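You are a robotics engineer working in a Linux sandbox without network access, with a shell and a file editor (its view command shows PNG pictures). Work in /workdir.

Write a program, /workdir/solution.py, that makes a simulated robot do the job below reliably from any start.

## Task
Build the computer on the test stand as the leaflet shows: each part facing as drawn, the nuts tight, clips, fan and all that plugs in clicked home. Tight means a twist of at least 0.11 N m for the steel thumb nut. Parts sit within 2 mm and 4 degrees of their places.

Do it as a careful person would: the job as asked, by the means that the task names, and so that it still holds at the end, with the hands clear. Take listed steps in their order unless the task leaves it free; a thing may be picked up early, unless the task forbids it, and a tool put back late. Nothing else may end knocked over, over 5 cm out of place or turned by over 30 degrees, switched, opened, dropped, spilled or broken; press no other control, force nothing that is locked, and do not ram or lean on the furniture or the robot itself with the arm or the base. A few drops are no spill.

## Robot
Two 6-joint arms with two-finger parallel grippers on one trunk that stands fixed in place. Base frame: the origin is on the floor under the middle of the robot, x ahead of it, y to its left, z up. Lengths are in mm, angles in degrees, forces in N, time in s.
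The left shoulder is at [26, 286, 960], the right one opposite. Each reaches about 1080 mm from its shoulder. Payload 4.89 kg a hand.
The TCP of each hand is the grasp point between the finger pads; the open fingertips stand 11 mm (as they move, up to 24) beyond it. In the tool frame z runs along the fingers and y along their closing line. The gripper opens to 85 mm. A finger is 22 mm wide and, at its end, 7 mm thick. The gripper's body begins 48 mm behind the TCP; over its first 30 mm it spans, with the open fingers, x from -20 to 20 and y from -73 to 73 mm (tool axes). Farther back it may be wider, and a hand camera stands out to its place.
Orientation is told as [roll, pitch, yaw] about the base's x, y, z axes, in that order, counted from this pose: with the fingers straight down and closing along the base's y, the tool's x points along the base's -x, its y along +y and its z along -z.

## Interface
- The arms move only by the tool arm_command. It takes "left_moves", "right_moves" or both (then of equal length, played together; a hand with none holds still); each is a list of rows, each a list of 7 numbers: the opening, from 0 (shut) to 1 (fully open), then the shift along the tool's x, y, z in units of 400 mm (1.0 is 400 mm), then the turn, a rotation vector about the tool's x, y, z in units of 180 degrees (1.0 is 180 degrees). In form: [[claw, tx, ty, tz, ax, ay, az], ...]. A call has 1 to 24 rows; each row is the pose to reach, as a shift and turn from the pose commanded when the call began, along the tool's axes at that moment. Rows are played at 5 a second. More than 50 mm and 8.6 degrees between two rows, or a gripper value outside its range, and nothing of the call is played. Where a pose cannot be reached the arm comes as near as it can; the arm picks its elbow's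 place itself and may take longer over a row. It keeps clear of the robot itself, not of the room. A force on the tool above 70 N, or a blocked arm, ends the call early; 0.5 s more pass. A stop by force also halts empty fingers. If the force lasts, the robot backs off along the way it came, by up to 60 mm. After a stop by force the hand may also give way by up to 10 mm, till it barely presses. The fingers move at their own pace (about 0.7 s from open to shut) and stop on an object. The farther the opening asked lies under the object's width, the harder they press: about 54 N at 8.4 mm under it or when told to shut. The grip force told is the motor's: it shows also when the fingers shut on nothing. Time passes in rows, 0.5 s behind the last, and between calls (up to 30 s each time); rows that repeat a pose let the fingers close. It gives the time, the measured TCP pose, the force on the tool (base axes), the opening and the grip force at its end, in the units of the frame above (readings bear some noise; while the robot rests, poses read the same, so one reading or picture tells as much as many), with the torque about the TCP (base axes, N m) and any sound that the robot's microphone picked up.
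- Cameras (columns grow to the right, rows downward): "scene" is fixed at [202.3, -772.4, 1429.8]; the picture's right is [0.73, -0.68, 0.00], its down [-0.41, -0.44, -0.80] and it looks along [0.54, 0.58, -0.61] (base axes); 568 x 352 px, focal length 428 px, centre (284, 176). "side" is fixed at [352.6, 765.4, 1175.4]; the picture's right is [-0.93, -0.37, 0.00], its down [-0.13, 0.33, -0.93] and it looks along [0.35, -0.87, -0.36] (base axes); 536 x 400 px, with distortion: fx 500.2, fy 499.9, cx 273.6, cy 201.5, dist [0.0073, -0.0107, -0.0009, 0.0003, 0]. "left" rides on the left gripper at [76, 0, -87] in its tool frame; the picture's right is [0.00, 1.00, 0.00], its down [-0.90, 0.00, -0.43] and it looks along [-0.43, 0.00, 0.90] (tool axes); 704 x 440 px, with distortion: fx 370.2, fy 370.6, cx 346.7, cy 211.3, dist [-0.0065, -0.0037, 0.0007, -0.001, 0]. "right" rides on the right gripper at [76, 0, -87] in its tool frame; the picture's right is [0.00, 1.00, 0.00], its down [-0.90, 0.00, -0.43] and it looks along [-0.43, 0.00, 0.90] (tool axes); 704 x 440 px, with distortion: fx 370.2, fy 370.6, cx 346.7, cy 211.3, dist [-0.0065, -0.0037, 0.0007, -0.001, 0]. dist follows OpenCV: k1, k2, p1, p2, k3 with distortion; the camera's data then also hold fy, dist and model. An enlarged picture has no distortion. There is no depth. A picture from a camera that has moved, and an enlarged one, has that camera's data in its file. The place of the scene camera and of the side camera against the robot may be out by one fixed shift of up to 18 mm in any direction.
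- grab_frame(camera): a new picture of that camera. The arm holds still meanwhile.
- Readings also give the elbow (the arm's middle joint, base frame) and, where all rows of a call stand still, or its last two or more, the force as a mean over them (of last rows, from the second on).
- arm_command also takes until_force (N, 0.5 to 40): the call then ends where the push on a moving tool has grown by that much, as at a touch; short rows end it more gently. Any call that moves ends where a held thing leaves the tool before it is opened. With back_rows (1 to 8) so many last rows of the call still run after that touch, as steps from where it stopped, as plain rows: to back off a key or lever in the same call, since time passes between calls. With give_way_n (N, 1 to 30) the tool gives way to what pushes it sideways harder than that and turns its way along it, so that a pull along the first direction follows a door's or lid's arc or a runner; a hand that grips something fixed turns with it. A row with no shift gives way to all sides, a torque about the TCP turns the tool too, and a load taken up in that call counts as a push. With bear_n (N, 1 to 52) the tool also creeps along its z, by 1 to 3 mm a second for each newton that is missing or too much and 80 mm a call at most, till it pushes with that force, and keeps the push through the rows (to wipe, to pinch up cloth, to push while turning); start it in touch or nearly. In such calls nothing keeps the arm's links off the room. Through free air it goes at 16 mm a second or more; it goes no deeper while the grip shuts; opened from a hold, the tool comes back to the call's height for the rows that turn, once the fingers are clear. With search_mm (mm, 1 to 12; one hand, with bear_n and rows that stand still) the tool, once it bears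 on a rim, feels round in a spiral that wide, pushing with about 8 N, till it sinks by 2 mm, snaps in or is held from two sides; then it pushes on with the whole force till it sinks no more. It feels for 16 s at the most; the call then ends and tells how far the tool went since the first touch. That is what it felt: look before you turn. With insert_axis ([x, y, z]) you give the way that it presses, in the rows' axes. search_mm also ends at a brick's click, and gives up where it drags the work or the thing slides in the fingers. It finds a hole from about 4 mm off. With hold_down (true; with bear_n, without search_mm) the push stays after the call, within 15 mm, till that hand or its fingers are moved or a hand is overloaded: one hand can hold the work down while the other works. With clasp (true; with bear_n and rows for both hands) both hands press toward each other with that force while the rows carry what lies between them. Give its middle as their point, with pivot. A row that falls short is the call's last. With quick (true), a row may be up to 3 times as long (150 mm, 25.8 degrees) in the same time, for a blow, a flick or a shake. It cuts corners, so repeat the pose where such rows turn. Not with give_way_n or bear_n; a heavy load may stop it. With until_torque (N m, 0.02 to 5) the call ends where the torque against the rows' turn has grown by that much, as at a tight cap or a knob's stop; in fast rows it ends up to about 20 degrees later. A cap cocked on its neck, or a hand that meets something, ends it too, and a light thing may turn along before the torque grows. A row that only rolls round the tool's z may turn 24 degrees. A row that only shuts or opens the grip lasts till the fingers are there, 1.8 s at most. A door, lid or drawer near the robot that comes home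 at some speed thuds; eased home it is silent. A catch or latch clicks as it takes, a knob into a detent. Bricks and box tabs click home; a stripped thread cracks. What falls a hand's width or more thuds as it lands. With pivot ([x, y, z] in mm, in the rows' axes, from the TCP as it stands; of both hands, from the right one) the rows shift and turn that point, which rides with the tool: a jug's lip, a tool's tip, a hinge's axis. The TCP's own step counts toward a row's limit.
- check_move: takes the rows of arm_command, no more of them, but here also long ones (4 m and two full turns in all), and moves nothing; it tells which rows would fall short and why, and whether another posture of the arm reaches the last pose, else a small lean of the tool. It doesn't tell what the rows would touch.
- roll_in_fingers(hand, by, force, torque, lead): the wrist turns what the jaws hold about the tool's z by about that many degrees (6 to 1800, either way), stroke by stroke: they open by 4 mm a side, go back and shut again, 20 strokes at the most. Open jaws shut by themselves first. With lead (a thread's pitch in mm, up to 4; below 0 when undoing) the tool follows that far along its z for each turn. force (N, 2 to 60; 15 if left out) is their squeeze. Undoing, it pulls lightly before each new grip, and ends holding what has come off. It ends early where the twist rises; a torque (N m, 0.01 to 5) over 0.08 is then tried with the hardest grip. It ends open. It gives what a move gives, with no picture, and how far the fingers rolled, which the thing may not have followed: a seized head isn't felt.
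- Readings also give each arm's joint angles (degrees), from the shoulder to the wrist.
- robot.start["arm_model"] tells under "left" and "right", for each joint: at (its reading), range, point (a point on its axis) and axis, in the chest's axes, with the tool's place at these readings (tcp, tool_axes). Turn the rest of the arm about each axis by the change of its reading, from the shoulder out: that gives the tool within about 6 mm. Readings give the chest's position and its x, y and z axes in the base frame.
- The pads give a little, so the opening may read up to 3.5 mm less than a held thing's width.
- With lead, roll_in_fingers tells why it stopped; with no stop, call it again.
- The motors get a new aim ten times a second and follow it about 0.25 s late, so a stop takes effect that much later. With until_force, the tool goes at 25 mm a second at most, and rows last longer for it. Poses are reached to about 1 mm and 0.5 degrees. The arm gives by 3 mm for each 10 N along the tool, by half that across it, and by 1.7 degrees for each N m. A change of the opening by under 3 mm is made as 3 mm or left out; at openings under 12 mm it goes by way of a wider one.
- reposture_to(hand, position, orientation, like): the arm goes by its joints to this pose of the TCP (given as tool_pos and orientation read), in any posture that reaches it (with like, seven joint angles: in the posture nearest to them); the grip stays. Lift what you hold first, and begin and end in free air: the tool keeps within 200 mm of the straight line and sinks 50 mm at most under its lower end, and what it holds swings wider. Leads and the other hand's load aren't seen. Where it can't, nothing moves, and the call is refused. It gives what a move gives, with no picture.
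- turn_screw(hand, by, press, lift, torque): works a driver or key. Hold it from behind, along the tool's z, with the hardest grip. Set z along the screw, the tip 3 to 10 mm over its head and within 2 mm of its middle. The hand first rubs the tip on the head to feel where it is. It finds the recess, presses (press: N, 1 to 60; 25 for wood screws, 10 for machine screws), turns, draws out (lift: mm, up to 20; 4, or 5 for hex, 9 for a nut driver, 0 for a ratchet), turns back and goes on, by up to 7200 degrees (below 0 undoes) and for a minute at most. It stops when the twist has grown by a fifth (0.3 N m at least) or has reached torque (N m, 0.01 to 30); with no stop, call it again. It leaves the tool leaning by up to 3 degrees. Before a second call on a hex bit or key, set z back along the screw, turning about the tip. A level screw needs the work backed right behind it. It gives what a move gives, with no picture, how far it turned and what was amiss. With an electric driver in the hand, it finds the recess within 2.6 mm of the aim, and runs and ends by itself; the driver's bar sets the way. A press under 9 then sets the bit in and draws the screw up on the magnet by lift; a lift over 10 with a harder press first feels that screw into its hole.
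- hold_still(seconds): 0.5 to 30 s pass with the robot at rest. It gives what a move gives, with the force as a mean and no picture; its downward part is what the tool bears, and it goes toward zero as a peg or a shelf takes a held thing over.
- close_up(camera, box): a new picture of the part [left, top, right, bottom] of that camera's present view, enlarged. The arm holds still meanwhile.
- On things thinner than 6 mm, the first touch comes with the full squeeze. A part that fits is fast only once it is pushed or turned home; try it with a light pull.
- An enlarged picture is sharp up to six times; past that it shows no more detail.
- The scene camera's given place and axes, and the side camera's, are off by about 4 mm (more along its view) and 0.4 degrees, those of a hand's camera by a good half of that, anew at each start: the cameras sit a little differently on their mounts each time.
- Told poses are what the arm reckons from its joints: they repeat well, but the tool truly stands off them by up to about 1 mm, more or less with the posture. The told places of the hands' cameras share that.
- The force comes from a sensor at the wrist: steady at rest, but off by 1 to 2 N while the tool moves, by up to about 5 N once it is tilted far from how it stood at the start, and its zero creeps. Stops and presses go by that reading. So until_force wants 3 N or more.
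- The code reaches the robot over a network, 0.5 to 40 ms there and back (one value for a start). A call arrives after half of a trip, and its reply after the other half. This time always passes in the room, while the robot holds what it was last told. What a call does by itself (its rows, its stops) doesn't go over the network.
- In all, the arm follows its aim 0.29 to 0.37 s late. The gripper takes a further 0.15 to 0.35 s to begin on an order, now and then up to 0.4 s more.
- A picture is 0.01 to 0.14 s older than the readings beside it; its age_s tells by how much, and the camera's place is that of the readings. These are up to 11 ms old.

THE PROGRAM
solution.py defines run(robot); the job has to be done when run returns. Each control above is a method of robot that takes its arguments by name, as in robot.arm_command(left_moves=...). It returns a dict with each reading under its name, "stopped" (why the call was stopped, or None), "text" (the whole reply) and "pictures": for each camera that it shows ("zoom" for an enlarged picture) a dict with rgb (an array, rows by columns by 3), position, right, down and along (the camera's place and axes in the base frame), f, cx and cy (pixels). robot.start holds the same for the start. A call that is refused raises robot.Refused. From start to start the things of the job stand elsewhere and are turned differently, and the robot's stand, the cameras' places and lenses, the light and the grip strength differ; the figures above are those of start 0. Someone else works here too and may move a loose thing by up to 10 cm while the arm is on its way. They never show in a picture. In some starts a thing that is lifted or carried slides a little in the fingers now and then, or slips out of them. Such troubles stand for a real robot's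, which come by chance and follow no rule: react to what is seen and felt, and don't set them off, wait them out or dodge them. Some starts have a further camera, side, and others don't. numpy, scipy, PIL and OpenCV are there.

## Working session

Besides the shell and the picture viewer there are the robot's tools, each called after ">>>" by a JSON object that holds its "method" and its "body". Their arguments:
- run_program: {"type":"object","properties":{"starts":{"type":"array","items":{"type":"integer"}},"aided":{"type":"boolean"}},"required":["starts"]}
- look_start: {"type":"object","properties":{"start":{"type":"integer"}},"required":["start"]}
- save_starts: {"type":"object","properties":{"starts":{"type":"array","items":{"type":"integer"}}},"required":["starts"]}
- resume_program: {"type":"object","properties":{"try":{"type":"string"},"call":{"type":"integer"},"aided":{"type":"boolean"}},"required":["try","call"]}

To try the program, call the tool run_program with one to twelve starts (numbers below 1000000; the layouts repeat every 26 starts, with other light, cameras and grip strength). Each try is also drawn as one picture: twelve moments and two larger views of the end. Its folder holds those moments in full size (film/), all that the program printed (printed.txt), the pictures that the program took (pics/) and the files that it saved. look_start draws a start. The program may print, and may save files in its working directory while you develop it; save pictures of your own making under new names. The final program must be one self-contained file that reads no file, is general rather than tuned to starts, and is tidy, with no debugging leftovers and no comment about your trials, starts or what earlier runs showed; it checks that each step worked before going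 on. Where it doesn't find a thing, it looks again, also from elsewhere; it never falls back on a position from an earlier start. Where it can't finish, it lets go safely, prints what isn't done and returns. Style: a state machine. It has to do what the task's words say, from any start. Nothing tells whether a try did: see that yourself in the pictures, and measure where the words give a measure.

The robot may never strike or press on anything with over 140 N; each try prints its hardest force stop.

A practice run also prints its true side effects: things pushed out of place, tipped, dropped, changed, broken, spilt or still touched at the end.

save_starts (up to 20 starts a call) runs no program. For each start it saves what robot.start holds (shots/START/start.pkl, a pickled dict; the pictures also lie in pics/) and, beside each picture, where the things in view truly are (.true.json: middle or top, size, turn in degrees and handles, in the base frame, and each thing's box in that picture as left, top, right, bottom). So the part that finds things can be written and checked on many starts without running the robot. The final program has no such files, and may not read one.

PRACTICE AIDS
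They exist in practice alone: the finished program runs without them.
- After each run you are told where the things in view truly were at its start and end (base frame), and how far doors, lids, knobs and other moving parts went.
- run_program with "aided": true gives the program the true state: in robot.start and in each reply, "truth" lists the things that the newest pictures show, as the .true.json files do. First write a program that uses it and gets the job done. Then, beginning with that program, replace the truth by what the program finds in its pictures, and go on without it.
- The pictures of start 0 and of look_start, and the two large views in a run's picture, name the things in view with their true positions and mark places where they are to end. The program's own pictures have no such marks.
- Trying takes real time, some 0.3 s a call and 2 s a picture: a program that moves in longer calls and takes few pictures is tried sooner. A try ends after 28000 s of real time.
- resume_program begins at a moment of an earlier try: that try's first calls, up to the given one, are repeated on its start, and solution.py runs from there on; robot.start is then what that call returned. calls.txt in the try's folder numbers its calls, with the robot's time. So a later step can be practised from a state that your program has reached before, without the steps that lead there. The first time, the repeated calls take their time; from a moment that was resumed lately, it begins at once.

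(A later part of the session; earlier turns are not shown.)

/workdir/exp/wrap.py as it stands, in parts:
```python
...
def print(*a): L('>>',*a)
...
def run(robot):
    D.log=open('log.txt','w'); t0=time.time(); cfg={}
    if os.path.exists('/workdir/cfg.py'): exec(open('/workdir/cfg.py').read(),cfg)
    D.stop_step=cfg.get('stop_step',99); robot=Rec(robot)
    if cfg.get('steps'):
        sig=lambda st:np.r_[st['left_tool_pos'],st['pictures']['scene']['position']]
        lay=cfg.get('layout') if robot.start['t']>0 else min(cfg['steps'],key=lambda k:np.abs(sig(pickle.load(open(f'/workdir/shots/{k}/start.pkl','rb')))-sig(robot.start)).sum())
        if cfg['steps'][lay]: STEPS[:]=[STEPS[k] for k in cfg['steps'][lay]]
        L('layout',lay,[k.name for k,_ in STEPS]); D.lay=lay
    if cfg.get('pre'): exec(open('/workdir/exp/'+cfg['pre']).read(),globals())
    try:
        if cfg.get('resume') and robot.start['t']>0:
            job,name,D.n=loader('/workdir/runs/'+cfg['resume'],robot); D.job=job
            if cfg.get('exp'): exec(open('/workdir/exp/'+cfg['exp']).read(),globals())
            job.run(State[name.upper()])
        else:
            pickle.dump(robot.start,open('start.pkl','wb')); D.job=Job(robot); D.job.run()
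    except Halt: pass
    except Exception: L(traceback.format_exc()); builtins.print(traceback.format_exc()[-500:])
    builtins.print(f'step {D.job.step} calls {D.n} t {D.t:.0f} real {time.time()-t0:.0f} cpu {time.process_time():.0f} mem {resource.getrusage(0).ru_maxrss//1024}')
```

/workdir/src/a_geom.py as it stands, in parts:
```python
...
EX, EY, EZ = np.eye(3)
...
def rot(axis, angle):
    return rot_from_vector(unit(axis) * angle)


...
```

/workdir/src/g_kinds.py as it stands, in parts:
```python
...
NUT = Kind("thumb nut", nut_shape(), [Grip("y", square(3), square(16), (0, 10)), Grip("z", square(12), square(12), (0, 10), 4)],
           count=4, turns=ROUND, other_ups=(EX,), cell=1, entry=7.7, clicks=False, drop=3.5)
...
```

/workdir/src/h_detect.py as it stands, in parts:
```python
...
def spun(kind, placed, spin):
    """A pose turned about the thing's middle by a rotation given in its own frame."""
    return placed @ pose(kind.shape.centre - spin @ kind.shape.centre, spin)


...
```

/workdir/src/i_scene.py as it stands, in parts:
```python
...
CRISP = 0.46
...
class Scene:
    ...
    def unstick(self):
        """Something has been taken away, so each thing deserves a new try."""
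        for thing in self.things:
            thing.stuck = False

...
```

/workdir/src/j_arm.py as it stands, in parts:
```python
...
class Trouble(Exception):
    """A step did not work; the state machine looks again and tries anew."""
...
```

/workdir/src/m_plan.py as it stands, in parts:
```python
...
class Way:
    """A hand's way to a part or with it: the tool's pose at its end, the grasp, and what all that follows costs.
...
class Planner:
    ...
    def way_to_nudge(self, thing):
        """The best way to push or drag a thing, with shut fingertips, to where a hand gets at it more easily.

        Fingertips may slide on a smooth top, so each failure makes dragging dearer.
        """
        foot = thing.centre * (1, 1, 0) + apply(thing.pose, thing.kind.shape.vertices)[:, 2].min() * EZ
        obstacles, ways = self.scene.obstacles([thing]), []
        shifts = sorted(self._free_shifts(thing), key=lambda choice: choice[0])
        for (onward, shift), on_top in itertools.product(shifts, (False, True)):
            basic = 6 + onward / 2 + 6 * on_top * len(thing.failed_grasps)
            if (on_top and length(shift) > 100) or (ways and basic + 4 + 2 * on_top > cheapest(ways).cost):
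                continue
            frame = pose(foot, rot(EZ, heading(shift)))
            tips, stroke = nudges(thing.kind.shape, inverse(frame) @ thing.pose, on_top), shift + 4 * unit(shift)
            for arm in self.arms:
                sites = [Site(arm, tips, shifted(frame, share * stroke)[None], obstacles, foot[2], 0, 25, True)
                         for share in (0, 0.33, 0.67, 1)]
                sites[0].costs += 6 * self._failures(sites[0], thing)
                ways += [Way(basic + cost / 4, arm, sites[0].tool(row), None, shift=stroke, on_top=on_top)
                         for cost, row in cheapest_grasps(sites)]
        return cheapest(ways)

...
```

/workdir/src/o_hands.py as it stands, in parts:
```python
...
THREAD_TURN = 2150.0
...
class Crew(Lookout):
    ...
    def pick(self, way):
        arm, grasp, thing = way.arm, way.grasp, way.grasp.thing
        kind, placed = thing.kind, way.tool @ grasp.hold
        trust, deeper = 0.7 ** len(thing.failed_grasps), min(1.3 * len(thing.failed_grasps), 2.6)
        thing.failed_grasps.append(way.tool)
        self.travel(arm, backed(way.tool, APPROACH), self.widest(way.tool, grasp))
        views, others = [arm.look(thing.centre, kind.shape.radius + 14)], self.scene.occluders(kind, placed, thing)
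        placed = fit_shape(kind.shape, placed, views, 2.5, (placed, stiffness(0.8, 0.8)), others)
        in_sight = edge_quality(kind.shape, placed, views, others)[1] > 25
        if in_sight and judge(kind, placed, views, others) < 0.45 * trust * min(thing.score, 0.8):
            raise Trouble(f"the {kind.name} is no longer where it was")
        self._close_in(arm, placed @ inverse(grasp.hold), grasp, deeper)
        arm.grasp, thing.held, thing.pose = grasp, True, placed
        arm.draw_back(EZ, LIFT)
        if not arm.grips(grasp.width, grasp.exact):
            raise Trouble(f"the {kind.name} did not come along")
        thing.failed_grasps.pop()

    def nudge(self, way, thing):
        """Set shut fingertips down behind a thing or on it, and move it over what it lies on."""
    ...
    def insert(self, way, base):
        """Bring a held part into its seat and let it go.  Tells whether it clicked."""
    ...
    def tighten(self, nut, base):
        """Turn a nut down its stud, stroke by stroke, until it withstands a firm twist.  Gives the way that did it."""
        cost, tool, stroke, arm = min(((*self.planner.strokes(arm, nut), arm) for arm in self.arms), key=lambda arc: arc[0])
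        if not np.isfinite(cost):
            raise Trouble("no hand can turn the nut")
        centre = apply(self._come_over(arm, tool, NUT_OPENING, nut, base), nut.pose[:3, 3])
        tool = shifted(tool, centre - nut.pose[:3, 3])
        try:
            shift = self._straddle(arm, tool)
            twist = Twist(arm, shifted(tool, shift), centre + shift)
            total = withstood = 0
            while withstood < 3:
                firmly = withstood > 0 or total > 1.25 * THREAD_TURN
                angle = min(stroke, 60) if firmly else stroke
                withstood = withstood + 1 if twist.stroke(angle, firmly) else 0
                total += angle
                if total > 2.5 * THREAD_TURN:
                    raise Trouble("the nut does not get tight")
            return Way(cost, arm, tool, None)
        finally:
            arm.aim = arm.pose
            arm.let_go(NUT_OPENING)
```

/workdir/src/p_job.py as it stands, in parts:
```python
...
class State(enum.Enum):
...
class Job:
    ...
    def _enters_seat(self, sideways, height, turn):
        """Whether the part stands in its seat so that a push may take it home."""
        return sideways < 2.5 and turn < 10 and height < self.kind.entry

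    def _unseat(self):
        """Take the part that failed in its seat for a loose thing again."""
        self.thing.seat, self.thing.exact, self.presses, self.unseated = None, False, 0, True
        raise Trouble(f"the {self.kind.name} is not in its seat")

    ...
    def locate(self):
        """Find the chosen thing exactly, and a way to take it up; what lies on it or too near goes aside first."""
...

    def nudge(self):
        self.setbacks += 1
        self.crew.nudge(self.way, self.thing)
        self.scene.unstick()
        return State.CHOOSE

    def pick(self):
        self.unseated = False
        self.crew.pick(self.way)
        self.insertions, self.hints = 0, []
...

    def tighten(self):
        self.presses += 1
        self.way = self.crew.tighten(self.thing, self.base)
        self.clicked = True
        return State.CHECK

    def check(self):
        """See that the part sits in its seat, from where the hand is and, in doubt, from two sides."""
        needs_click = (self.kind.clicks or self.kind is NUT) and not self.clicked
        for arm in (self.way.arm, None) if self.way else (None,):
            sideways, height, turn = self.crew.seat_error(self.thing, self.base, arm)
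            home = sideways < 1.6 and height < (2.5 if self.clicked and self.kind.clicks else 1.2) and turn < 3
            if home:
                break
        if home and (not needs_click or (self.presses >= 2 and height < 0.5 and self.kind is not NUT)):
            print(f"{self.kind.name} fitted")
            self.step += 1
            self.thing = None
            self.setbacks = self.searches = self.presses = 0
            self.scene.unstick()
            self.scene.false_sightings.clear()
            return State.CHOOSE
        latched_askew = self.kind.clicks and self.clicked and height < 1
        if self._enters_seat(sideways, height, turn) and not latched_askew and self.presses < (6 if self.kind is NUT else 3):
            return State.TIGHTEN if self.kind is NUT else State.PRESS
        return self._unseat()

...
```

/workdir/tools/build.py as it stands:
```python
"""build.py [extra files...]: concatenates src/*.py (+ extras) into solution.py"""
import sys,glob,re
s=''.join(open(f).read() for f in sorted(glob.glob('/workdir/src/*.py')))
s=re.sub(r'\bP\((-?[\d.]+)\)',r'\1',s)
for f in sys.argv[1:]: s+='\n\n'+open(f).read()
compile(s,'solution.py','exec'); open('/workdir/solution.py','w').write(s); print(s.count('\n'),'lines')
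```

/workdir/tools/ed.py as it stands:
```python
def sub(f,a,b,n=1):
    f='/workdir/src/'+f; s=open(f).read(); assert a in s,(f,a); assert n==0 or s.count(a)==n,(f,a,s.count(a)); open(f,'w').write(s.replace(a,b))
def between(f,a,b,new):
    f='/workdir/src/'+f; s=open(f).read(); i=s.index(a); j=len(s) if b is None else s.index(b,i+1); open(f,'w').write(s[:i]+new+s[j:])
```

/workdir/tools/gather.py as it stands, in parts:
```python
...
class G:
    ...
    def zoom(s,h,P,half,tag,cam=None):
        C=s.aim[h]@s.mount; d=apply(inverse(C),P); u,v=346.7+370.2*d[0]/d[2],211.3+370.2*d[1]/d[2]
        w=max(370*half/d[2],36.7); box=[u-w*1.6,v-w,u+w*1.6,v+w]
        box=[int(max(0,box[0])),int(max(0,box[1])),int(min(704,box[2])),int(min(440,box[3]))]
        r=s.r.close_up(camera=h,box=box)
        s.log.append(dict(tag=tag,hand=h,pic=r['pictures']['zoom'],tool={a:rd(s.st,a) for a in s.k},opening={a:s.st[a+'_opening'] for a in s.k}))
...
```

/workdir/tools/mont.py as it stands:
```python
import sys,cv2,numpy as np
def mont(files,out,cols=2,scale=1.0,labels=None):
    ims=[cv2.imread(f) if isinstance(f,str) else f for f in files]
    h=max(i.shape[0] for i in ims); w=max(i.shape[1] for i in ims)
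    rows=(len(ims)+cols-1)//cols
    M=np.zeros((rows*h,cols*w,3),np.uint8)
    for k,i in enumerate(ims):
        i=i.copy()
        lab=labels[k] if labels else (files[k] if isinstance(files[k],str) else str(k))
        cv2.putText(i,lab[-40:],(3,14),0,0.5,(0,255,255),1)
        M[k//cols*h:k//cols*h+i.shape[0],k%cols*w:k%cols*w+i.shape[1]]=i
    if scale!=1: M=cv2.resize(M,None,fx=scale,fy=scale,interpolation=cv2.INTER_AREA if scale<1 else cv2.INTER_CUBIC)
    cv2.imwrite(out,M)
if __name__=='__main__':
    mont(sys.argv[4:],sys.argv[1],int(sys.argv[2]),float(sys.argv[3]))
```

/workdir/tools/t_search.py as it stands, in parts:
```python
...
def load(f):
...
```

```bash
cd /workdir; cat src/e_fit.py | sed -n 1,302p
```

```text
# ----------------------------------------------------------------------------
# Pictures, and fitting shapes to their edges.
# ----------------------------------------------------------------------------

DARK, BRIGHT = math.log(55), math.log(220)


def colour_features(rgb):
    """Log brightness, and two colour ratios that shading leaves alone."""
    logs = np.log(np.maximum(np.asarray(rgb, np.float32), 0) + np.float32(12))
    red, green, blue = logs[..., 0], logs[..., 1], logs[..., 2]
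    return np.stack([(red + green + blue) / 3, red - green, (red + green) / 2 - blue], -1)


class View:
    """One undistorted picture with its camera; camera is the pose of right, down and along."""

    def __init__(self, rgb, focal, centre, camera, gain):
        self.rgb, self.focal, self.centre, self.camera, self.gain = rgb, focal, np.asarray(centre, float), camera, gain
        self.height, self.width = rgb.shape[:2]
        self.blockers = []
        self.tool = None
        self._known = np.zeros((self.height // 3, self.width // 3, 3), np.uint8)

    @property
    def position(self):
        return self.camera[:3, 3]

    def project(self, points):
        local = (np.asarray(points, float) - self.position) @ self.camera[:3, :3]
        depth = local[..., 2]
        return self.centre + self.focal * local[..., :2] / np.maximum(depth, 1.0)[..., None], depth

    def rays(self, pixels):
        flat = (np.asarray(pixels, float) - self.centre) / self.focal
        return np.concatenate([flat, np.ones(flat.shape[:-1] + (1,))], -1) @ self.camera[:3, :3].T

    def on_level(self, pixels, level):
        rays = self.rays(pixels)
        return self.position + rays * ((level - self.position[2]) / np.minimum(rays[..., 2:], -1e-3))

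    def holds(self, pixels, border=0):
        return ((pixels[..., 0] >= border) & (pixels[..., 0] <= self.width - 1 - border)
                & (pixels[..., 1] >= border) & (pixels[..., 1] <= self.height - 1 - border))

    def _finger_mask(self):
        """Every fourth pixel that the own fingers hide."""
        mask = np.zeros((self.height // 4 + 1, self.width // 4 + 1), np.uint8)
        for shape, placed in self.blockers:
            for solid in shape.solids:
                corners = np.clip(self.project(apply(placed, solid.vertices))[0] / 4, -5000, 5000)
                cv2.fillConvexPoly(mask, cv2.convexHull(corners.astype(np.int32)), 1)
        return cv2.dilate(mask, np.ones((3, 3))) > 0

    def behind_fingers(self, pixels):
        cells = (np.clip(pixels, 0, (self.width - 1, self.height - 1)) / 4).astype(int)
        return self._finger_mask[cells[..., 1], cells[..., 0]]

    def discount(self, bodies):
        """Note the colours that known bodies show, at every third pixel: there they tell little of other things."""
        pixels = 1.0 + 3 * np.indices(self._known.shape[:2])[::-1].reshape(2, -1).T
        self._known = np.uint8(trace(bodies, self, pixels)[2].reshape(self._known.shape))

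    def novelty(self, pixels, colour):
        """How much it counts if pixels show a colour."""
        cells = (np.clip(pixels, 0, (self.width - 3, self.height - 3)) / 3).astype(int)
        known = self._known[cells[..., 1], cells[..., 0]]
        return np.where(known.any(-1) & (length(known - np.float32(colour)) < 50), 0.35, 1.0)

    def scale_at(self, point):
        """Pixels to the millimetre at a point."""
        return self.focal / max(float((point - self.position) @ self.camera[:3, 2]), 20.0)

    def features(self, stride):
        balanced = self.rgb * self.gain
        glare = cv2.inRange(self.rgb, (235, 235, 235), (255, 255, 255)) > 0
        balanced[glare] = 255 * np.min(self.gain)
        return colour_features(cv2.GaussianBlur(balanced, (0, 0), 0.8 * stride))

    def grain(self, stride):
        """The size of feature steps that noise makes."""
        rows = self.features(stride)[::8]
        return float(np.percentile(np.linalg.norm(rows[:, 2 * stride:] - rows[:, :-2 * stride], axis=2), 50))

    def sample(self, pixels, stride=1):
        grid = pixels.astype(np.float32).reshape(len(pixels), -1, 2)
        values = cv2.remap(self.features(stride), grid, None, cv2.INTER_LINEAR, borderMode=cv2.BORDER_REPLICATE)
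        return values.reshape(pixels.shape[:-1] + (3,))


def expected_features(colour, normal):
    """Features of a surface colour under light from above, and how much its shade, gloss and tint may vary."""
    lit = np.clip(normal[..., 2:], 0, 1)
    shade = 1.7 - 0.7 * lit
    glossy, deep = (np.all(colour == special, -1, keepdims=True) for special in (STEEL, HOLE))
    return np.concatenate([colour_features(colour * (0.62 + 0.38 * lit)), shade, 0.3 * glossy, shade + 0.7 * glossy + 5 * deep], -1)


def colour_match(seen, expected):
    """From 1 for a colour as expected down to 0.  A face in the shade may take on the glow of wood."""
    brightness, warm, yellow, shade, gloss, slack = (expected[..., k] for k in range(6))
    tint = np.hypot(warm, yellow)
    scale = np.clip((seen[..., 1] * warm + seen[..., 2] * yellow) / np.maximum(tint ** 2, 1e-3), 0.6, 1.3)
    warmer, yellower = seen[..., 1] - scale * warm, seen[..., 2] - scale * yellow
    glow = np.clip(0.6 * warmer + 0.8 * yellower, 0, 0.5 * (shade - 1))
    off_colour = ((warmer - 0.6 * glow) ** 2 + (yellower - 0.8 * glow) ** 2) / (0.1 * (slack + tint)) ** 2
    gap = np.abs(np.clip(seen[..., 0], DARK, BRIGHT) - np.clip(brightness, DARK, BRIGHT))
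    off_brightness = (np.maximum((gap - gloss) / shade - 0.15, 0) / 0.33) ** 2
    return np.exp(-0.5 * np.minimum(off_colour + off_brightness, 30))


class EdgeSamples:
    """Points on the edges that a placed shape shows in a view, with the evidence found across each."""

    def __init__(self, shape, placed, view, reach, others=(), budget=500, region=None):
        self.view = view
        pixels_per_mm = view.scale_at(apply(placed, shape.centre) if region is None else region[0])
        self.stride = int(min(4, max(1, math.ceil(reach * pixels_per_mm / 16))))
        self._place(shape, placed, budget, region)
        if len(self.points):
            self._keep_visible([(shape, placed)] + list(others) + view.blockers)
        self.count = len(self.points)
        if self.count:
            self._measure(int(min(24, max(4, reach * pixels_per_mm / self.stride))))

    def _place(self, shape, placed, budget, region):
        view = self.view
        eye = apply(inverse(placed), view.position)
        facing = np.einsum("efk,ek->ef", shape.edge_normals, eye - shape.edge_ends.mean(1)) > 0
        edges = np.flatnonzero(np.where(shape.edge_smooth, facing[:, 0] != facing[:, 1], facing.any(1)))
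        ends = apply(placed, shape.edge_ends[edges])
        pixels, _ = view.project(ends)
        lengths = np.minimum(np.linalg.norm(pixels[:, 1] - pixels[:, 0], axis=1), 4000)
        bounds = np.r_[0, np.cumsum(lengths)]
        marks = np.arange(1.0, bounds[-1], 3.0)
        which = np.searchsorted(bounds, marks) - 1
        share = (marks - bounds[which]) / lengths[which]
        tangents = (ends[:, 1] - ends[:, 0])[which]
        points = ends[which, 0] + share[:, None] * tangents
        pixels, depth = view.project(points)
        keep = view.holds(pixels, 4) & (depth > 20)
        if region is not None:
            keep &= np.linalg.norm(points - region[0], axis=1) < region[1]
        keep = np.flatnonzero(keep)
        keep = keep[::max(1, len(keep) // (2 * budget))]
        self.edge = edges[which[keep]]
        self.points, self.pixels, self.depth = points[keep], pixels[keep], depth[keep]
        along = view.project(self.points + tangents[keep] * 1e-3)[0] - self.pixels
        along /= np.maximum(np.linalg.norm(along, axis=1, keepdims=True), 1e-12)
        self.across = np.column_stack([-along[:, 1], along[:, 0]])

    def _keep_visible(self, bodies):
        count = len(self.points)
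        gap = 1.5 * self.stride
        sides = np.vstack([self.pixels - gap * self.across, self.pixels + gap * self.across])
        depth, owner, colour, normal = trace(bodies, self.view, sides)
        expected = expected_features(colour, normal).reshape(2, count, -1)
        depth, owner, normal = depth.reshape(2, count), owner.reshape(2, count), normal.reshape(2, count, 3)
        slack = 0.4 + 5 * gap * self.depth / self.view.focal + 2.5 * bodies[0][0].edge_smooth[self.edge]
        behind = np.minimum(depth - self.depth, 1e3)
        keep = (behind.min(0) > -slack) & ((np.abs(behind) < slack) & (owner == 0)).any(0)
        known = owner >= 0
        change = np.linalg.norm((expected[0] - expected[1])[:, :3], axis=1)
        crease = np.sum(normal[0] * normal[1], axis=1) < 0.9
        keep &= ~known.all(0) | (change > 0.08) | crease | (behind.max(0) > 2 * slack + 1)
        self.clear = np.where(known.all(0), np.clip(change / 0.35, 0.25, 1.0), 1.0)[keep]
        self.expected, self.known = expected[:, keep], known[:, keep]
        for name in ("edge", "points", "pixels", "depth", "across"):
            setattr(self, name, getattr(self, name)[keep])

    def _measure(self, steps):
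        """Score each place along each sample's cross line as that sample's edge."""
        stride, rim = self.stride, 3
        line = np.arange(-steps - rim, steps + rim + 1) * float(stride)
        along = np.column_stack([self.across[:, 1], -self.across[:, 0]])[:, None] * stride
        pixels = self.pixels[:, None] + line[None, :, None] * self.across[:, None]
        profile = sum(self.view.sample(pixels + k * along, stride) for k in (-1.5, 0, 1.5)) / 3
        slope = np.linalg.norm(profile[:, 2:] - profile[:, :-2], axis=2)[:, rim - 2:len(line) - rim]
        before, here, after = slope[:, :-2], slope[:, 1:-1], slope[:, 2:]
        peak = (here >= before) & (here > after)
        self.offsets = line[rim:-rim] + stride * peak * 0.5 * (before - after) / np.minimum(before - 2 * here + after, -1e-6)
        floor = 0.02 + 2 * self.view.grain(stride)
        strength = here ** 2 / (here ** 2 + (1.5 * floor) ** 2) * (here > floor)
        sides = (profile[:, :-2 * rim], profile[:, 2 * rim:])
        match = [colour_match(side, self.expected[k][:, None]) for k, side in enumerate(sides)]
        for k in (0, 1):
            other = colour_match(sides[k], self.expected[1 - k][:, None])
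            match[k] = np.where(self.known[k][:, None], match[k], 1 - 0.4 * other)
        self.scores = peak * strength * (0.05 + 0.95 * match[0] * match[1]) * self.view.holds(pixels[:, rim:-rim], 2)

    def pixel_gradient(self):
        """Change of each sample's place along its cross line for a shift of its point."""
        camera = self.view.camera[:3, :3]
        flat = (self.pixels - self.view.centre) / self.view.focal
        local = np.column_stack([self.across, -np.sum(self.across * flat, axis=1)])
        return (local * (self.view.focal / self.depth)[:, None]) @ camera.T

    def jacobian(self, pivot):
        """The same for a shift of the shape and a turn, in degrees, about a pivot."""
        gradient = self.pixel_gradient()
        return np.hstack([gradient, np.radians(np.cross(self.points - pivot, gradient))])

    def pull(self, predicted, spread):
        """Where each sample's edge most likely lies, and how sure that is."""
        near = self.scores * np.exp(-0.5 * ((self.offsets - predicted[:, None]) / spread) ** 2)
        total = near.sum(1)
        return (near * self.offsets).sum(1) / np.maximum(total, 1e-9), self.clear * total / (total + 0.25)

    def agreement(self, tolerance):
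        """For each sample, the score of an edge within the tolerance, in pixels, of its place."""
        return (self.scores * (np.abs(self.offsets) <= tolerance)).max(1)


def moved(placed, change, pivot):
    """The pose after a change of a shift and a turn about a pivot."""
    turn = rot_from_vector(change[3:])
    return pose(pivot + change[:3] + turn @ (placed[:3, 3] - pivot), turn @ placed[:3, :3])


def change_between(start, end, pivot):
    """The change that moved() needs to take start to end."""
    step = end @ inverse(start)
    return np.r_[apply(step, pivot) - pivot, rot_vector(step)]


def stiffness(shift, turn, axes=None):
    """Information matrix for spreads along and about the given axes (the base's by default)."""
    axes = np.eye(3) if axes is None else axes[:3, :3]
    matrix = np.zeros((6, 6))
    for block, spread in ((slice(0, 3), shift), (slice(3, 6), turn)):
        matrix[block, block] = axes @ np.diag(np.broadcast_to(np.asarray(spread, float), 3) ** -2.0) @ axes.T
    return matrix


def anneal(terms, information, bias, first_spread):
    """Solve for the change that lays samples on edges; terms are (samples, jacobian), spreads in mm."""
    change = np.zeros(len(bias))
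    for spread in np.geomspace(first_spread, first_spread / 3.5, 6):
        matrix, target = information.copy(), bias.copy()
        for samples, jacobian in terms:
            pixels = max(spread * samples.view.focal / float(np.median(samples.depth)), 0.9 * samples.stride)
            found, sureness = samples.pull(jacobian @ change, pixels)
            weight = sureness / pixels ** 2 * min(1.0, 60.0 / samples.count)
            matrix += jacobian.T @ (jacobian * weight[:, None])
            target += jacobian.T @ (weight * found)
        change = np.linalg.solve(matrix, target)
    return change


def fit_shape(shape, start, views, reach, prior=None, others=(), region=None, budget=500, finest=0.6):
    """Lay a shape's edges on those in the views, from a start that is within reach (mm).  Gives its pose.

    prior is (pose, information); region is (point, radius) and limits the edges used.
    """
    anchor, information = prior if prior is not None else (start, stiffness(3 * reach, 12))
    placed, reaches = start, [reach]
    while reaches[-1] > finest:
        reaches.append(max(reaches[-1] * 0.5, finest))
    for reach in reaches:
        pivot = apply(placed, shape.centre) if region is None else region[0]
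        found = [EdgeSamples(shape, placed, view, reach, others, budget, region) for view in views]
        terms = [(samples, samples.jacobian(pivot)) for samples in found if samples.count > 3]
        bias = information @ change_between(placed, anchor, pivot)
        placed = moved(placed, anneal(terms, information, bias, 0.6 * reach), pivot)
    return placed


def edge_quality(shape, placed, views, others, budget=500, tolerance=0.3):
    """The share of a placed shape's edges that the views confirm, and the number of samples behind that."""
    total = weight = 0.0
    for view in views:
        samples = EdgeSamples(shape, placed, view, tolerance, others, budget)
        if samples.count:
            pixels = max(1.2, tolerance * view.focal / float(np.median(samples.depth)))
            total += float(samples.clear @ np.minimum(samples.agreement(pixels) / 0.5, 1))
            weight += float(samples.clear.sum())
    return total / max(weight, 1.0), int(weight)


def colour_quality(shape, placed, views, others=()):
    """How well the faces of a placed shape show their colours, from 0 to 1; small patches count much."""
    colours, matches = [np.zeros((0, 3))], [np.zeros(0)]
    for view in views:
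        corners = np.clip(view.project(apply(placed, shape.corners))[0], 0, (view.width - 1, view.height - 1))
        xs, ys = np.linspace(corners.min(0), corners.max(0), 36).T
        pixels = np.stack(np.meshgrid(xs, ys), -1).reshape(-1, 2)
        _, owner, colour, normal = trace([(shape, placed)] + list(others) + view.blockers, view, pixels)
        seen = owner == 0
        if seen.any() and np.ptp(corners, axis=0).min() > 2:
            colours.append(colour[seen])
            expected = expected_features(colour[seen], normal[seen])
            matches.append(colour_match(view.sample(pixels[seen], 1), expected) * view.novelty(pixels[seen], colour[seen]))
    _, patch, sizes = np.unique(np.concatenate(colours), axis=0, return_inverse=True, return_counts=True)
    if not len(sizes):
        return 0.0
    means = np.bincount(patch.ravel(), np.concatenate(matches)) / sizes
    return float(np.exp(np.average(np.log(0.1 + 0.9 * means), weights=np.sqrt(sizes))))
```

```bash
cd /workdir; cat /tmp/t3.py | head -40; cat runs/058_start110/printed.txt | head -40; cat tools/ck.py; ls runs/058_start112; ls runs/058_start112/pics | wc -l; df -h /workdir | tail -1
```

```text
exec(open('/workdir/tools/ck.py').read().replace("sys.argv[0].endswith","False and sys.argv[0].endswith"))
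import time,json
L=lambda *a:None
job,st=ck('056_start102',831,'locate')
sc=job.scene; pl=job.crew.planner; print(job.step,job.kind.name)
th=sc.of_kind(POWER)[0]
sc.things=[t for t in sc.things if t is th or not t.loose]
def view(n):
    P=f'/workdir/runs/058_start110/pics/{n}_zoom'; j=json.load(open(P+'.json'))
    return View(cv2.imread(P+'.png')[...,::-1].copy(),j['f'],(j['cx'],j['cy']),camera_pose(j),job.arms[1].gain)
V=[view(1261),view(1264)]
att=POWER.shape.resting(EX); best=None
for yaw in range(0,360,20):
    p=pose(rotation=rot(EZ,yaw))@att; p=shifted(p,(vec(1074,-397,0)-apply(p,POWER.shape.centre))*(1,1,0)+sc.level*EZ)
    s,p=refine(POWER,p,V,[],8)
    if not best or s>best[0]: best=s,p
print(best[0],np.round(apply(best[1],POWER.shape.centre)),np.round(best[1][:3,:3],2))
th.pose=best[1]; pickle.dump(th.pose,open('/tmp/pw.pkl','wb'))
def txt(w): return 'None' if not w else f"{w.arm.name[0]}{w.cost:.0f}/t{angle_between(w.tool[:3,2],-EZ):.0f}"+(f" top{w.on_top} {np.round(w.shift)}" if not w.grasp else f' w{w.grasp.width} exact{w.grasp.exact}')
for k in range(5):
    t0=time.process_time()
    a=pl.way_to_seat(th,job.seat); b=pl._way_aside(th,True); r=rough_grasps(POWER.shape,th.pose); c=r and pl._way_aside(th,True,r); d=pl.way_to_nudge(th); w=pl.way_aside(th)
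    print(k,txt(a),'|',txt(b),'|',txt(c),'|',txt(d),'=>',txt(w),f'{time.process_time()-t0:.0f}s',flush=True)
    th.failed_grasps.append(w.tool)
mainboard fitted
thumb nut fitted
thumb nut fitted
thumb nut fitted
thumb nut fitted
processor fitted
insert: the right arm was stopped: stopped in row 24 (right hand): the held thing left the tool; the commanded pose is now the measured one
storage stick fitted
cooler fitted
cooler clip fitted
cooler clip fitted
fan fitted
check: the memory module is not in its seat
check: the memory module is not in its seat
memory module fitted
memory module fitted
not done: power module, network card, graphics card, diagnostic card, beeper, coin cell
"""loads the current sources + wrap; ck(run,call) gives the job at the last checkpoint <= call with a replaying robot"""
import glob,re,sys,os,pickle
W='/workdir/'
for f in sorted(glob.glob(W+'src/*.py'))+[W+'exp/wrap.py']: exec(compile(open(f).read(),f,'exec'))
sys.path.insert(0,W+'tools')
from mont import mont
print=builtins.print
def rundir(run): return W+'runs/'+run if '_' in str(run) else sorted(glob.glob(W+f'runs/*_start{run}'))[-1]
class Replay:
    class Refused(Exception): pass
    def __init__(s,d,n):
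        s.R=[]
        for name in sorted(glob.glob(d+'/replies*.pkl')):
            f=open(name,'rb')
            try:
                while 1:
                    r=pickle.load(f)
                    if r[0]>n or (r[0]<0 and s.R): s.R.append(r)
            except (EOFError,pickle.UnpicklingError): pass
        if os.path.exists(d+'/start.pkl'): s.start=pickle.load(open(d+'/start.pkl','rb'))
    def __getattr__(s,name):
        def call(**k):
            if not s.R or s.R[0][1]!=name: L('replay ends at',name); raise Halt()
            n,_,r=s.R.pop(0)
            if n<0: raise s.Refused(r)
            D.n=n; D.truth=r.get('truth',D.truth); D.t=r.get('t',D.t)
            return dict(r,pictures={c:dict(p,rgb=cv2.imdecode(p['rgb'],1)) for c,p in r['pictures'].items()})
        return call
def ck(run,call=10**6,name=''):
    d=rundir(run); D.out='/tmp'; F=[f for f in sorted(glob.glob(d+f'/ck/*{name}.pkl')) if int(os.path.basename(f)[:4])<=call]
    if not F:
        D.job=Job(Replay(d,0)); D.n=0; return D.job,State.CALIBRATE
    F=sorted(F,key=os.path.getmtime); n=int(os.path.basename(F[-1])[:4]); job,name,D.n=loader(F[-1],Replay(d,n)); D.job=job
    return job,State[name.upper()]
def replay(run,call,until,name=''):
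    job,st=ck(run,call,name); D.stop_call=until
    try: job.run(st)
    except Halt: pass
    return job
if sys.argv[0].endswith('ck.py'): replay(sys.argv[1],int(sys.argv[2]),int(sys.argv[3]))
calls.txt
film
film.png
pics
printed.txt
solution.py
692
/dev/vda        252G   15G   67G  18% /
```

```bash
cd /workdir; for d in $(ls -d runs/04[5-9]_* runs/05*_*); do n=${d##*start}; f=$d/log.txt; [ -f $f ] || f=$d/printed.txt; echo "$(basename $d) L$((n%26)) up=$(grep -c 'upside down' $f) nolonger=$(grep -c 'no longer' $f) nottight=$(grep -c 'not get tight' $f) notenter=$(grep -c 'nut has not entered' $f) notseat=$(grep -c 'nut is not in its seat' $f)"; done | grep -v "up=0 nolonger=[01] nottight=0 notenter=0 notseat=0"; ls -d runs/04[5-9]_* runs/05*_* | wc -l
```

```text
049_start60 L8 up=1 nolonger=0 nottight=0 notenter=0 notseat=0
049_start65 L13 up=1 nolonger=0 nottight=0 notenter=0 notseat=0
050_start66 L14 up=1 nolonger=0 nottight=0 notenter=0 notseat=0
050_start81 L3 up=1 nolonger=0 nottight=0 notenter=0 notseat=0
054_start94 L16 up=0 nolonger=0 nottight=0 notenter=0 notseat=1
055_start92 L14 up=0 nolonger=2 nottight=0 notenter=0 notseat=0
056_start100 L22 up=0 nolonger=1 nottight=0 notenter=5 notseat=0
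056_start101 L23 up=0 nolonger=0 nottight=0 notenter=5 notseat=0
056_start102 L24 up=0 nolonger=0 nottight=0 notenter=2 notseat=0
056_start103 L25 up=0 nolonger=2 nottight=0 notenter=5 notseat=0
056_start104 L0 up=0 nolonger=0 nottight=0 notenter=4 notseat=0
056_start105 L1 up=0 nolonger=0 nottight=0 notenter=6 notseat=0
056_start96 L18 up=0 nolonger=0 nottight=0 notenter=3 notseat=0
056_start97 L19 up=0 nolonger=0 nottight=0 notenter=1 notseat=0
056_start98 L20 up=0 nolonger=3 nottight=0 notenter=5 notseat=0
058_start107 L3 up=1 nolonger=0 nottight=0 notenter=0 notseat=0
058_start112 L8 up=3 nolonger=12 nottight=15 notenter=2 notseat=5
63
```

```bash
cd /workdir; ls runs | awk -F_start '{ if ($2%26==8) print $0 }'; grep -n "def judge" -A10 src/h_detect.py
```

```text
011_start8
013_start8
030_start8
036_start8
040_start34
049_start60
054_start86
055_start86
058_start112
179:def judge(kind, placed, views, others):
180-    """How well a placed thing explains the views, from 0 to about 1."""
181-    edges = edge_quality(kind.shape, placed, views, others, budget=200, tolerance=0.5)[0]
182-    return kind.faint * edges * colour_quality(kind.shape, placed, views, others)
183-
184-
185-def spun(kind, placed, spin):
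186-    """A pose turned about the thing's middle by a rotation given in its own frame."""
187-    return placed @ pose(kind.shape.centre - spin @ kind.shape.centre, spin)
188-
189-
```

```bash
cd /workdir; ls shots | head -50 | tr '\n' ' '; python - <<'E'
import json,glob
for s in (8,3,13,14):
    for f in sorted(glob.glob(f'/workdir/shots/{s}/pics/*scene*.true.json'))[:1]:
        j=json.load(open(f))
        T=j if isinstance(j,list) else j.get('things',j)
        print(s,[{k:v for k,v in t.items() if k not in('box','name','size')} for t in T if 'nut' in t['name']])
E
head -5 runs/058_start112/calls.txt | cut -c1-200; wc -l runs/058_start112/calls.txt; grep -n "upside\|way_to_turn\|PUT_DOWN\|INSERT thumb" runs/049_start60/log.txt | cut -c1-170 | head -30
```

```text
0 1 10 11 12 13 14 15 16 17 18 19 2 20 21 22 23 24 25 26 27 29 3 31 32 33 4 5 52 6 7 8 9 8 [{'centre': [628.0, -25.0, 745.0], 'yaw': -38.0, 'tilt': 0, 'foot_top_z': [740.0, 750.0]}, {'centre': [679.0, 253.0, 757.0], 'yaw': 111.0, 'tilt': 0, 'foot_top_z': [752.0, 762.0]}, {'centre': [802.0, -151.0, 751.0], 'yaw': 63.0, 'tilt': 0, 'foot_top_z': [746.0, 756.0]}]
3 [{'centre': [767.0, 75.0, 747.0], 'yaw': -75.0, 'tilt': 90, 'foot_top_z': [737.0, 758.0]}, {'centre': [842.0, -42.0, 751.0], 'yaw': 102.0, 'tilt': 0, 'foot_top_z': [746.0, 756.0]}, {'centre': [909.0, -99.0, 751.0], 'yaw': 5.0, 'tilt': 0, 'foot_top_z': [746.0, 756.0]}, {'centre': [735.0, 289.0, 745.0], 'yaw': 105.0, 'tilt': 0, 'foot_top_z': [740.0, 750.0]}]
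13 [{'centre': [751.0, 310.0, 745.0], 'yaw': -119.0, 'tilt': 0, 'foot_top_z': [740.0, 750.0]}, {'centre': [640.0, 131.0, 745.0], 'yaw': 46.0, 'tilt': 0, 'foot_top_z': [740.0, 750.0]}, {'centre': [702.0, 195.0, 757.0], 'yaw': 1.0, 'tilt': 0, 'foot_top_z': [752.0, 762.0]}, {'centre': [655.0, -204.0, 745.0], 'yaw': -21.0, 'tilt': 0, 'foot_top_z': [740.0, 750.0]}]
14 [{'centre': [622.0, -14.0, 745.0], 'yaw': 162.0, 'tilt': 0, 'foot_top_z': [740.0, 750.0]}, {'centre': [763.0, -115.0, 751.0], 'yaw': -158.0, 'tilt': 0, 'foot_top_z': [746.0, 756.0]}, {'centre': [635.0, 311.0, 745.0], 'yaw': -169.0, 'tilt': 0, 'foot_top_z': [740.0, 750.0]}, {'centre': [749.0, 2.0, 745.0], 'yaw': -127.0, 'tilt': 0, 'foot_top_z': [740.0, 750.0]}]
1 3.3 s arm_command
2 5.8 s arm_command
3 7.7 s arm_command
4 7.7 s close_up
5 10.2 s arm_command
3856 runs/058_start112/calls.txt
20:[92] PUT_DOWN beeper step 0 t=178 cpu=15 r6/t1/w17 in part [-10.6 -18.3   8.7][ 90.   0. 150.]
33:[108] PUT_DOWN thumb nut step 0 t=215 cpu=16 r6/t2/w16 in part [-0.   0.  28.5][180.   0.   0.]
46:[124] PUT_DOWN thumb nut step 0 t=250 cpu=17 r7/t10/w16 in part [-4.1 -0.  28.3][180. -10.   0.]
59:[139] PUT_DOWN network card step 0 t=282 cpu=18 r8/t4/w44 in part [-5.8 18.5 21.8][90.  0. 10.]
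110:[204] INSERT thumb nut step 1 t=438 cpu=25 l3/t0/w16 in part [-0.   0.  28.5][180.   0.   0.]
141:[266] INSERT thumb nut step 2 t=626 cpu=27 l4/t20/w16 in part [ 3.4  0.  28.9][180.  20.   0.]
179:[416] INSERT thumb nut step 3 t=1045 cpu=38 r3/t0/w16 in part [-0.   0.  27.1][180.   0.   0.]
189:[426]   way_to_turn r23/t10/w10 in part [28.1 -2.4  5. ][-90.   0.  80.] 1.4s
197:[432] PUT_DOWN thumb nut step 3 t=1084 cpu=48 r23/t53/w10 in part [28.1 -2.4  5. ][-90.   0.  80.]
210:[452] INSERT thumb nut step 3 t=1135 cpu=50 r3/t0/w16 in part [-0.   0.  28.5][180.   0. 180.]
221:[470] >> insert: the nut slides over the thread, so it is upside down
224:[471] PUT_DOWN thumb nut step 3 t=1171 cpu=51 r6/t0/w16 in part [ -1.7   0.  -19.3][ 0.2 -0.2 -0. ]
229:[481]   way_to_turn r21/t19/w16 in part [  8.5  -0.  -18.5][  0.  20. 180.] 1.4s
237:[488] PUT_DOWN thumb nut step 3 t=1207 cpu=53 r21/t59/w16 in part [  8.5  -0.  -18.5][  0.  20. 180.]
242:[499]   way_to_turn l15/t10/w16 in part [21.8  0.   8.8][-180.   80.    0.] 1.0s
250:[505] PUT_DOWN thumb nut step 3 t=1247 cpu=55 l18/t42/w16 in part [21.8  0.   8.8][-180.   80.    0.]
263:[522] INSERT thumb nut step 3 t=1287 cpu=57 r3/t0/w16 in part [-0.   0.  27.1][180.   0. 180.]
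298:[583] INSERT thumb nut step 4 t=1465 cpu=59 r3/t10/w16 in part [-1.6  0.  28.7][180.  10. 180.]
317:[605] INSERT thumb nut step 4 t=1528 cpu=71 r4/t0/w16 in part [-0.   0.  28.5][180.   0.   0.]
```

```bash
cd /workdir; sed -n 176,225p runs/049_start60/log.txt | cut -c1-190; python tools/mont.py /tmp/m.png 3 0.9 $(ls runs/058_start112/film/* | head -6)
```

```text
[415]   grips True 14.8 16.0
[416]   grips True 14.8 16.0
[416] CARRY thumb nut step 3 t=1045 cpu=38 
[416] INSERT thumb nut step 3 t=1045 cpu=38 r3/t0/w16 in part [-0.   0.  27.1][180.   0.   0.]
[417] STOP stopped in row 14 (right hand): the held thing left the tool; the commanded pose is now the measured one
[417] >> insert: the right arm was stopped: stopped in row 14 (right hand): the held thing left the tool; the commanded pose is now the measured one
[417] RECOVER thumb nut step 3 t=1048 cpu=38 
[418] CHOOSE  step 3 t=1050 cpu=38 
[418] SEARCH  step 3 t=1050 cpu=38 
[422]   discovered [('thumb nut', 0.47, [129, -182, 6])] missing []
[422] CHOOSE  step 3 t=1056 cpu=46 
[422] LOCATE thumb nut step 3 t=1056 cpu=46 
[426]   relocate thumb nut True 0.55 [ 125.9 -188.     6.6][ 86.6  83.7 138.9] moved [-1.6  0.4  0.9] err 
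[426]   way_to_turn r23/t10/w10 in part [28.1 -2.4  5. ][-90.   0.  80.] 1.4s
[426] PICK thumb nut step 3 t=1072 cpu=48 
[428]   pregrasp [ 0.1 -0.3  1.7] open 24.0
[429]   settle [ 0.1 -0.2  0.2] [-0.1  0.2  0.2]
[430]   feel {'until_force': 6} False [-0.2 -0.2 -0.3] F [ 1.2  0.5 -0.3]
[431]   grips True 10.0 10.0
[432]   grips True 10.0 10.0
[432] CARRY thumb nut step 3 t=1084 cpu=48 
[432] PUT_DOWN thumb nut step 3 t=1084 cpu=48 r23/t53/w10 in part [28.1 -2.4  5. ][-90.   0.  80.]
[434]   feel {'until_force': 4.0} True [-0.3 -0.1  6. ] F [-0.1 -0.6 -0.1]
[437] CHOOSE thumb nut step 3 t=1095 cpu=48 
[437] LOCATE thumb nut step 3 t=1095 cpu=48 
[443]   relocate thumb nut True 0.76 [-205.5 -195.6   11.1][ 0.9 -0.9 86.3] moved [-3.5  0.2 -5. ] err 
[443]   way_to_seat r12/t1/w16 in part [-0.   0.  28.5][180.   0. 180.] 0.8s
[443] PICK thumb nut step 3 t=1111 cpu=50 
[447]   pregrasp [0.5 0.6 0.9] open 30.0
[449]   settle [0.3 0.1 0.4] [ 0.3 -0.1 -0.3]
[450]   feel {'until_force': 6} False [-0.3 -0.4  0.6] F [1.7 0.4 0.3]
[451]   grips True 15.6 16.0
[452]   grips True 15.6 16.0
[452] CARRY thumb nut step 3 t=1135 cpu=50 
[452] INSERT thumb nut step 3 t=1135 cpu=50 r3/t0/w16 in part [-0.   0.  28.5][180.   0. 180.]
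[460]   register [ 1.3 -0.9  0.7] [0.  0.3 0.1]
[460]   register [ 0.1 -0.7  1.9] [-0.2  0.1 -0. ]
[460]   held 2 0.72 change in tool [1.8 0.1 0.9] [-0.2  0.2  0. ]
[463]   settle [ 0.  -0.6  0.6] [ 0.2 -0.5  0. ]
[464]   feel {'until_force': 4.0} True [0.3 0.2 7.9] F [1.1 1.1 0.3]
[465]      at [0.4 0.3 3.9] [-0.  -0.1  0. ] F [2.5 0.9 9.6] 
[466]      at [0.3 0.2 3.9] [-0.  -0.1  0. ] F [ 2.1  0.5 13.6] 
[468]      seek [ 0.8 -2.6 -0.3] [0.2 0.1 0. ] F [4.1 4.7 0.7] 
[468]   seek True
[469]      at [ 0.4 -2.1 -3.6] [-0.   0.2 -0.1] F [2.8 1.  3.9] 
[470] >> insert: the nut slides over the thread, so it is upside down
[470] RECOVER thumb nut step 3 t=1170 cpu=51 
[471] CARRY thumb nut step 3 t=1171 cpu=51 
[471] PUT_DOWN thumb nut step 3 t=1171 cpu=51 r6/t0/w16 in part [ -1.7   0.  -19.3][ 0.2 -0.2 -0. ]
[474]   feel {'until_force': 4.0} True [0.2 0.7 7.7] F [1.3 0.6 0.1]
```

```bash
cd /workdir; export OMP_NUM_THREADS=1; cp -r src old/src_ctx21a; python - <<'E'
import sys; sys.path.insert(0,'tools')
from ed import *
sub('p_job.py','''    def nudge(self):
        self.setbacks += 1
        self.crew.nudge(self.way, self.thing)
        self.scene.unstick()
''','''    def nudge(self):
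        """Move the thing with the fingertips; unless it shows at its new place, it is looked for where it lay."""
        self.setbacks += 1
        lain = self.thing.pose
        self.crew.nudge(self.way, self.thing)
        if not self.crew.locate(self.thing, CRISP):
            self.thing.pose = lain
        self.scene.unstick()
''')
sub('p_job.py','''    def tighten(self):
        self.presses += 1
        self.way = self.crew.tighten(self.thing, self.base)
        self.clicked = True
        return State.CHECK
''','''    def tighten(self):
        """A nut that does not get tight is taken to be upside down."""
        self.presses += 1
        self.way = self.crew.tighten(self.thing, self.base)
        self.clicked = self.way is not None
        if not self.clicked:
            self.thing.pose = spun(NUT, self.thing.pose, rot(EY, 180))
            return self._unseat()
        return State.CHECK
''')
sub('p_job.py','''        if home and (not needs_click''','''        felt_on_stud = self.kind is NUT and self.clicked
        home = home or (felt_on_stud and (height < 1.2 or (np.isinf(height) and self.presses >= 2)))
        if home and (not needs_click''')
sub('p_job.py','''        if self._enters_seat(sideways, height, turn) and not latched_askew and self.presses < (6 if self.kind is NUT else 3):
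''','''        enters = felt_on_stud or (self._enters_seat(sideways, height, turn) and not latched_askew)
        if enters and self.presses < (6 if self.kind is NUT else 3):
''')
sub('o_hands.py','''until it withstands a firm twist.  Gives the way that did it."""''','''until it withstands a firm twist.  Gives the way that did it, or None."""''')
sub('o_hands.py','''            while withstood < 3:
''','''            while withstood < 3 and total < 2.5 * THREAD_TURN:
''')
sub('o_hands.py','''                if total > 2.5 * THREAD_TURN:
                    raise Trouble("the nut does not get tight")
            return Way(cost, arm, tool, None)
''','''            return Way(cost, arm, tool, None) if withstood else None
''')
sub('o_hands.py','trust, deeper = 0.7 **','trust, deeper = 0.5 **')
sub('m_plan.py','6 * on_top * len(thing.failed_grasps)','12 * on_top * len(thing.failed_grasps)')
E
python /tmp/t3.py 2>&1 | tail -8
```

```text
0.36921302071662443 [1074. -398.  746.] [[-0.1  0.3 -0.9]
 [ 0.1  0.9  0.3]
 [ 1.  -0.1 -0.1]]
0 None | None | r33/t40 w44.0 exactFalse | r21/t24 topTrue [-21. -50.  -0.] => r21/t24 topTrue [-21. -50.  -0.] 5s
1 None | None | r33/t40 w44.0 exactFalse | r33/t24 topTrue [-21. -50.  -0.] => r33/t24 topTrue [-21. -50.  -0.] 5s
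2 None | None | r33/t40 w44.0 exactFalse | r45/t34 topTrue [-63. -63.  -0.] => r41/t40 w44.0 exactFalse 8s
3 None | None | r34/t40 w44.0 exactFalse | r57/t34 topTrue [-63. -63.  -0.] => r46/t40 w44.0 exactFalse 8s
4 None | None | r35/t50 w50.0 exactFalse | r69/t34 topTrue [-63. -63.  -0.] => r51/t50 w50.0 exactFalse 8s
```

```bash
cd /workdir; export OMP_NUM_THREADS=1; python - <<'E'
import sys; sys.path.insert(0,'tools')
from ed import *
sub('o_hands.py','while withstood < 3 and total < 2.5 * THREAD_TURN:','while withstood < 3 and (withstood or total < 2.5 * THREAD_TURN):')
import glob,cv2,numpy as np
out=[]
for d in sorted(glob.glob('runs/05[468]_*')+glob.glob('runs/049_*')):
    F=sorted(glob.glob(d+'/pics/*zoom.png'))[8:30:3]
    if not F: continue
    ims=np.array([cv2.imread(f)[::4,::4] for f in F if cv2.imread(f).shape==(440,704,3)] or [cv2.resize(cv2.imread(f),(176,110)) for f in F])
    g=ims.min(-1)
    out.append((np.percentile(ims.mean(-1),60),(g>235).mean(),d[5:]))
for o in sorted(out): print('%.0f %.3f %s'%o,end=' | ')
E
python tools/build.py exp/wrap.py; ls runs/058_start112/pics | head -5
```

```text
83 0.000 054_start89 | 84 0.000 058_start115 | 85 0.001 056_start103 | 86 0.000 054_start86 | 86 0.001 054_start95 | 87 0.000 058_start107 | 87 0.000 054_start88 | 87 0.001 056_start102 | 87 0.000 058_start108 | 88 0.000 056_start97 | 89 0.000 049_start56 | 90 0.000 056_start98 | 90 0.000 049_start65 | 90 0.000 054_start94 | 90 0.001 056_start99 | 92 0.000 049_start58 | 92 0.000 056_start100 | 92 0.001 054_start91 | 94 0.000 049_start63 | 94 0.000 058_start112 | 94 0.000 058_start114 | 94 0.000 058_start106 | 94 0.000 049_start60 | 95 0.001 056_start101 | 96 0.002 054_start93 | 97 0.000 049_start62 | 99 0.000 049_start61 | 101 0.000 058_start110 | 102 0.000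 054_start87 | 102 0.001 049_start54 | 103 0.000 049_start64 | 104 0.000 054_start92 | 105 0.001 058_start111 | 105 0.002 058_start109 | 112 0.001 049_start59 | 113 0.001 054_start90 | 113 0.001 056_start105 | 114 0.000 058_start113 | 118 0.002 056_start96 | 126 0.002 056_start104 | 3514 lines
000_left.json
000_left.png
000_right.json
000_right.png
000_scene.json
```

```bash
cd /workdir; export OMP_NUM_THREADS=1; sed -i "s/D.stop_step=cfg.get('stop_step',99);/D.stop_step=cfg.get('stop_step',99); D.stop_call=cfg.get('stop_call',10**9);/" exp/wrap.py; printf 'stop_step=99\nstop_call=2000\n' > cfg.py; python tools/build.py exp/wrap.py; python -c "import ast;ast.parse(open('solution.py').read())"
```

```text
3514 lines
```

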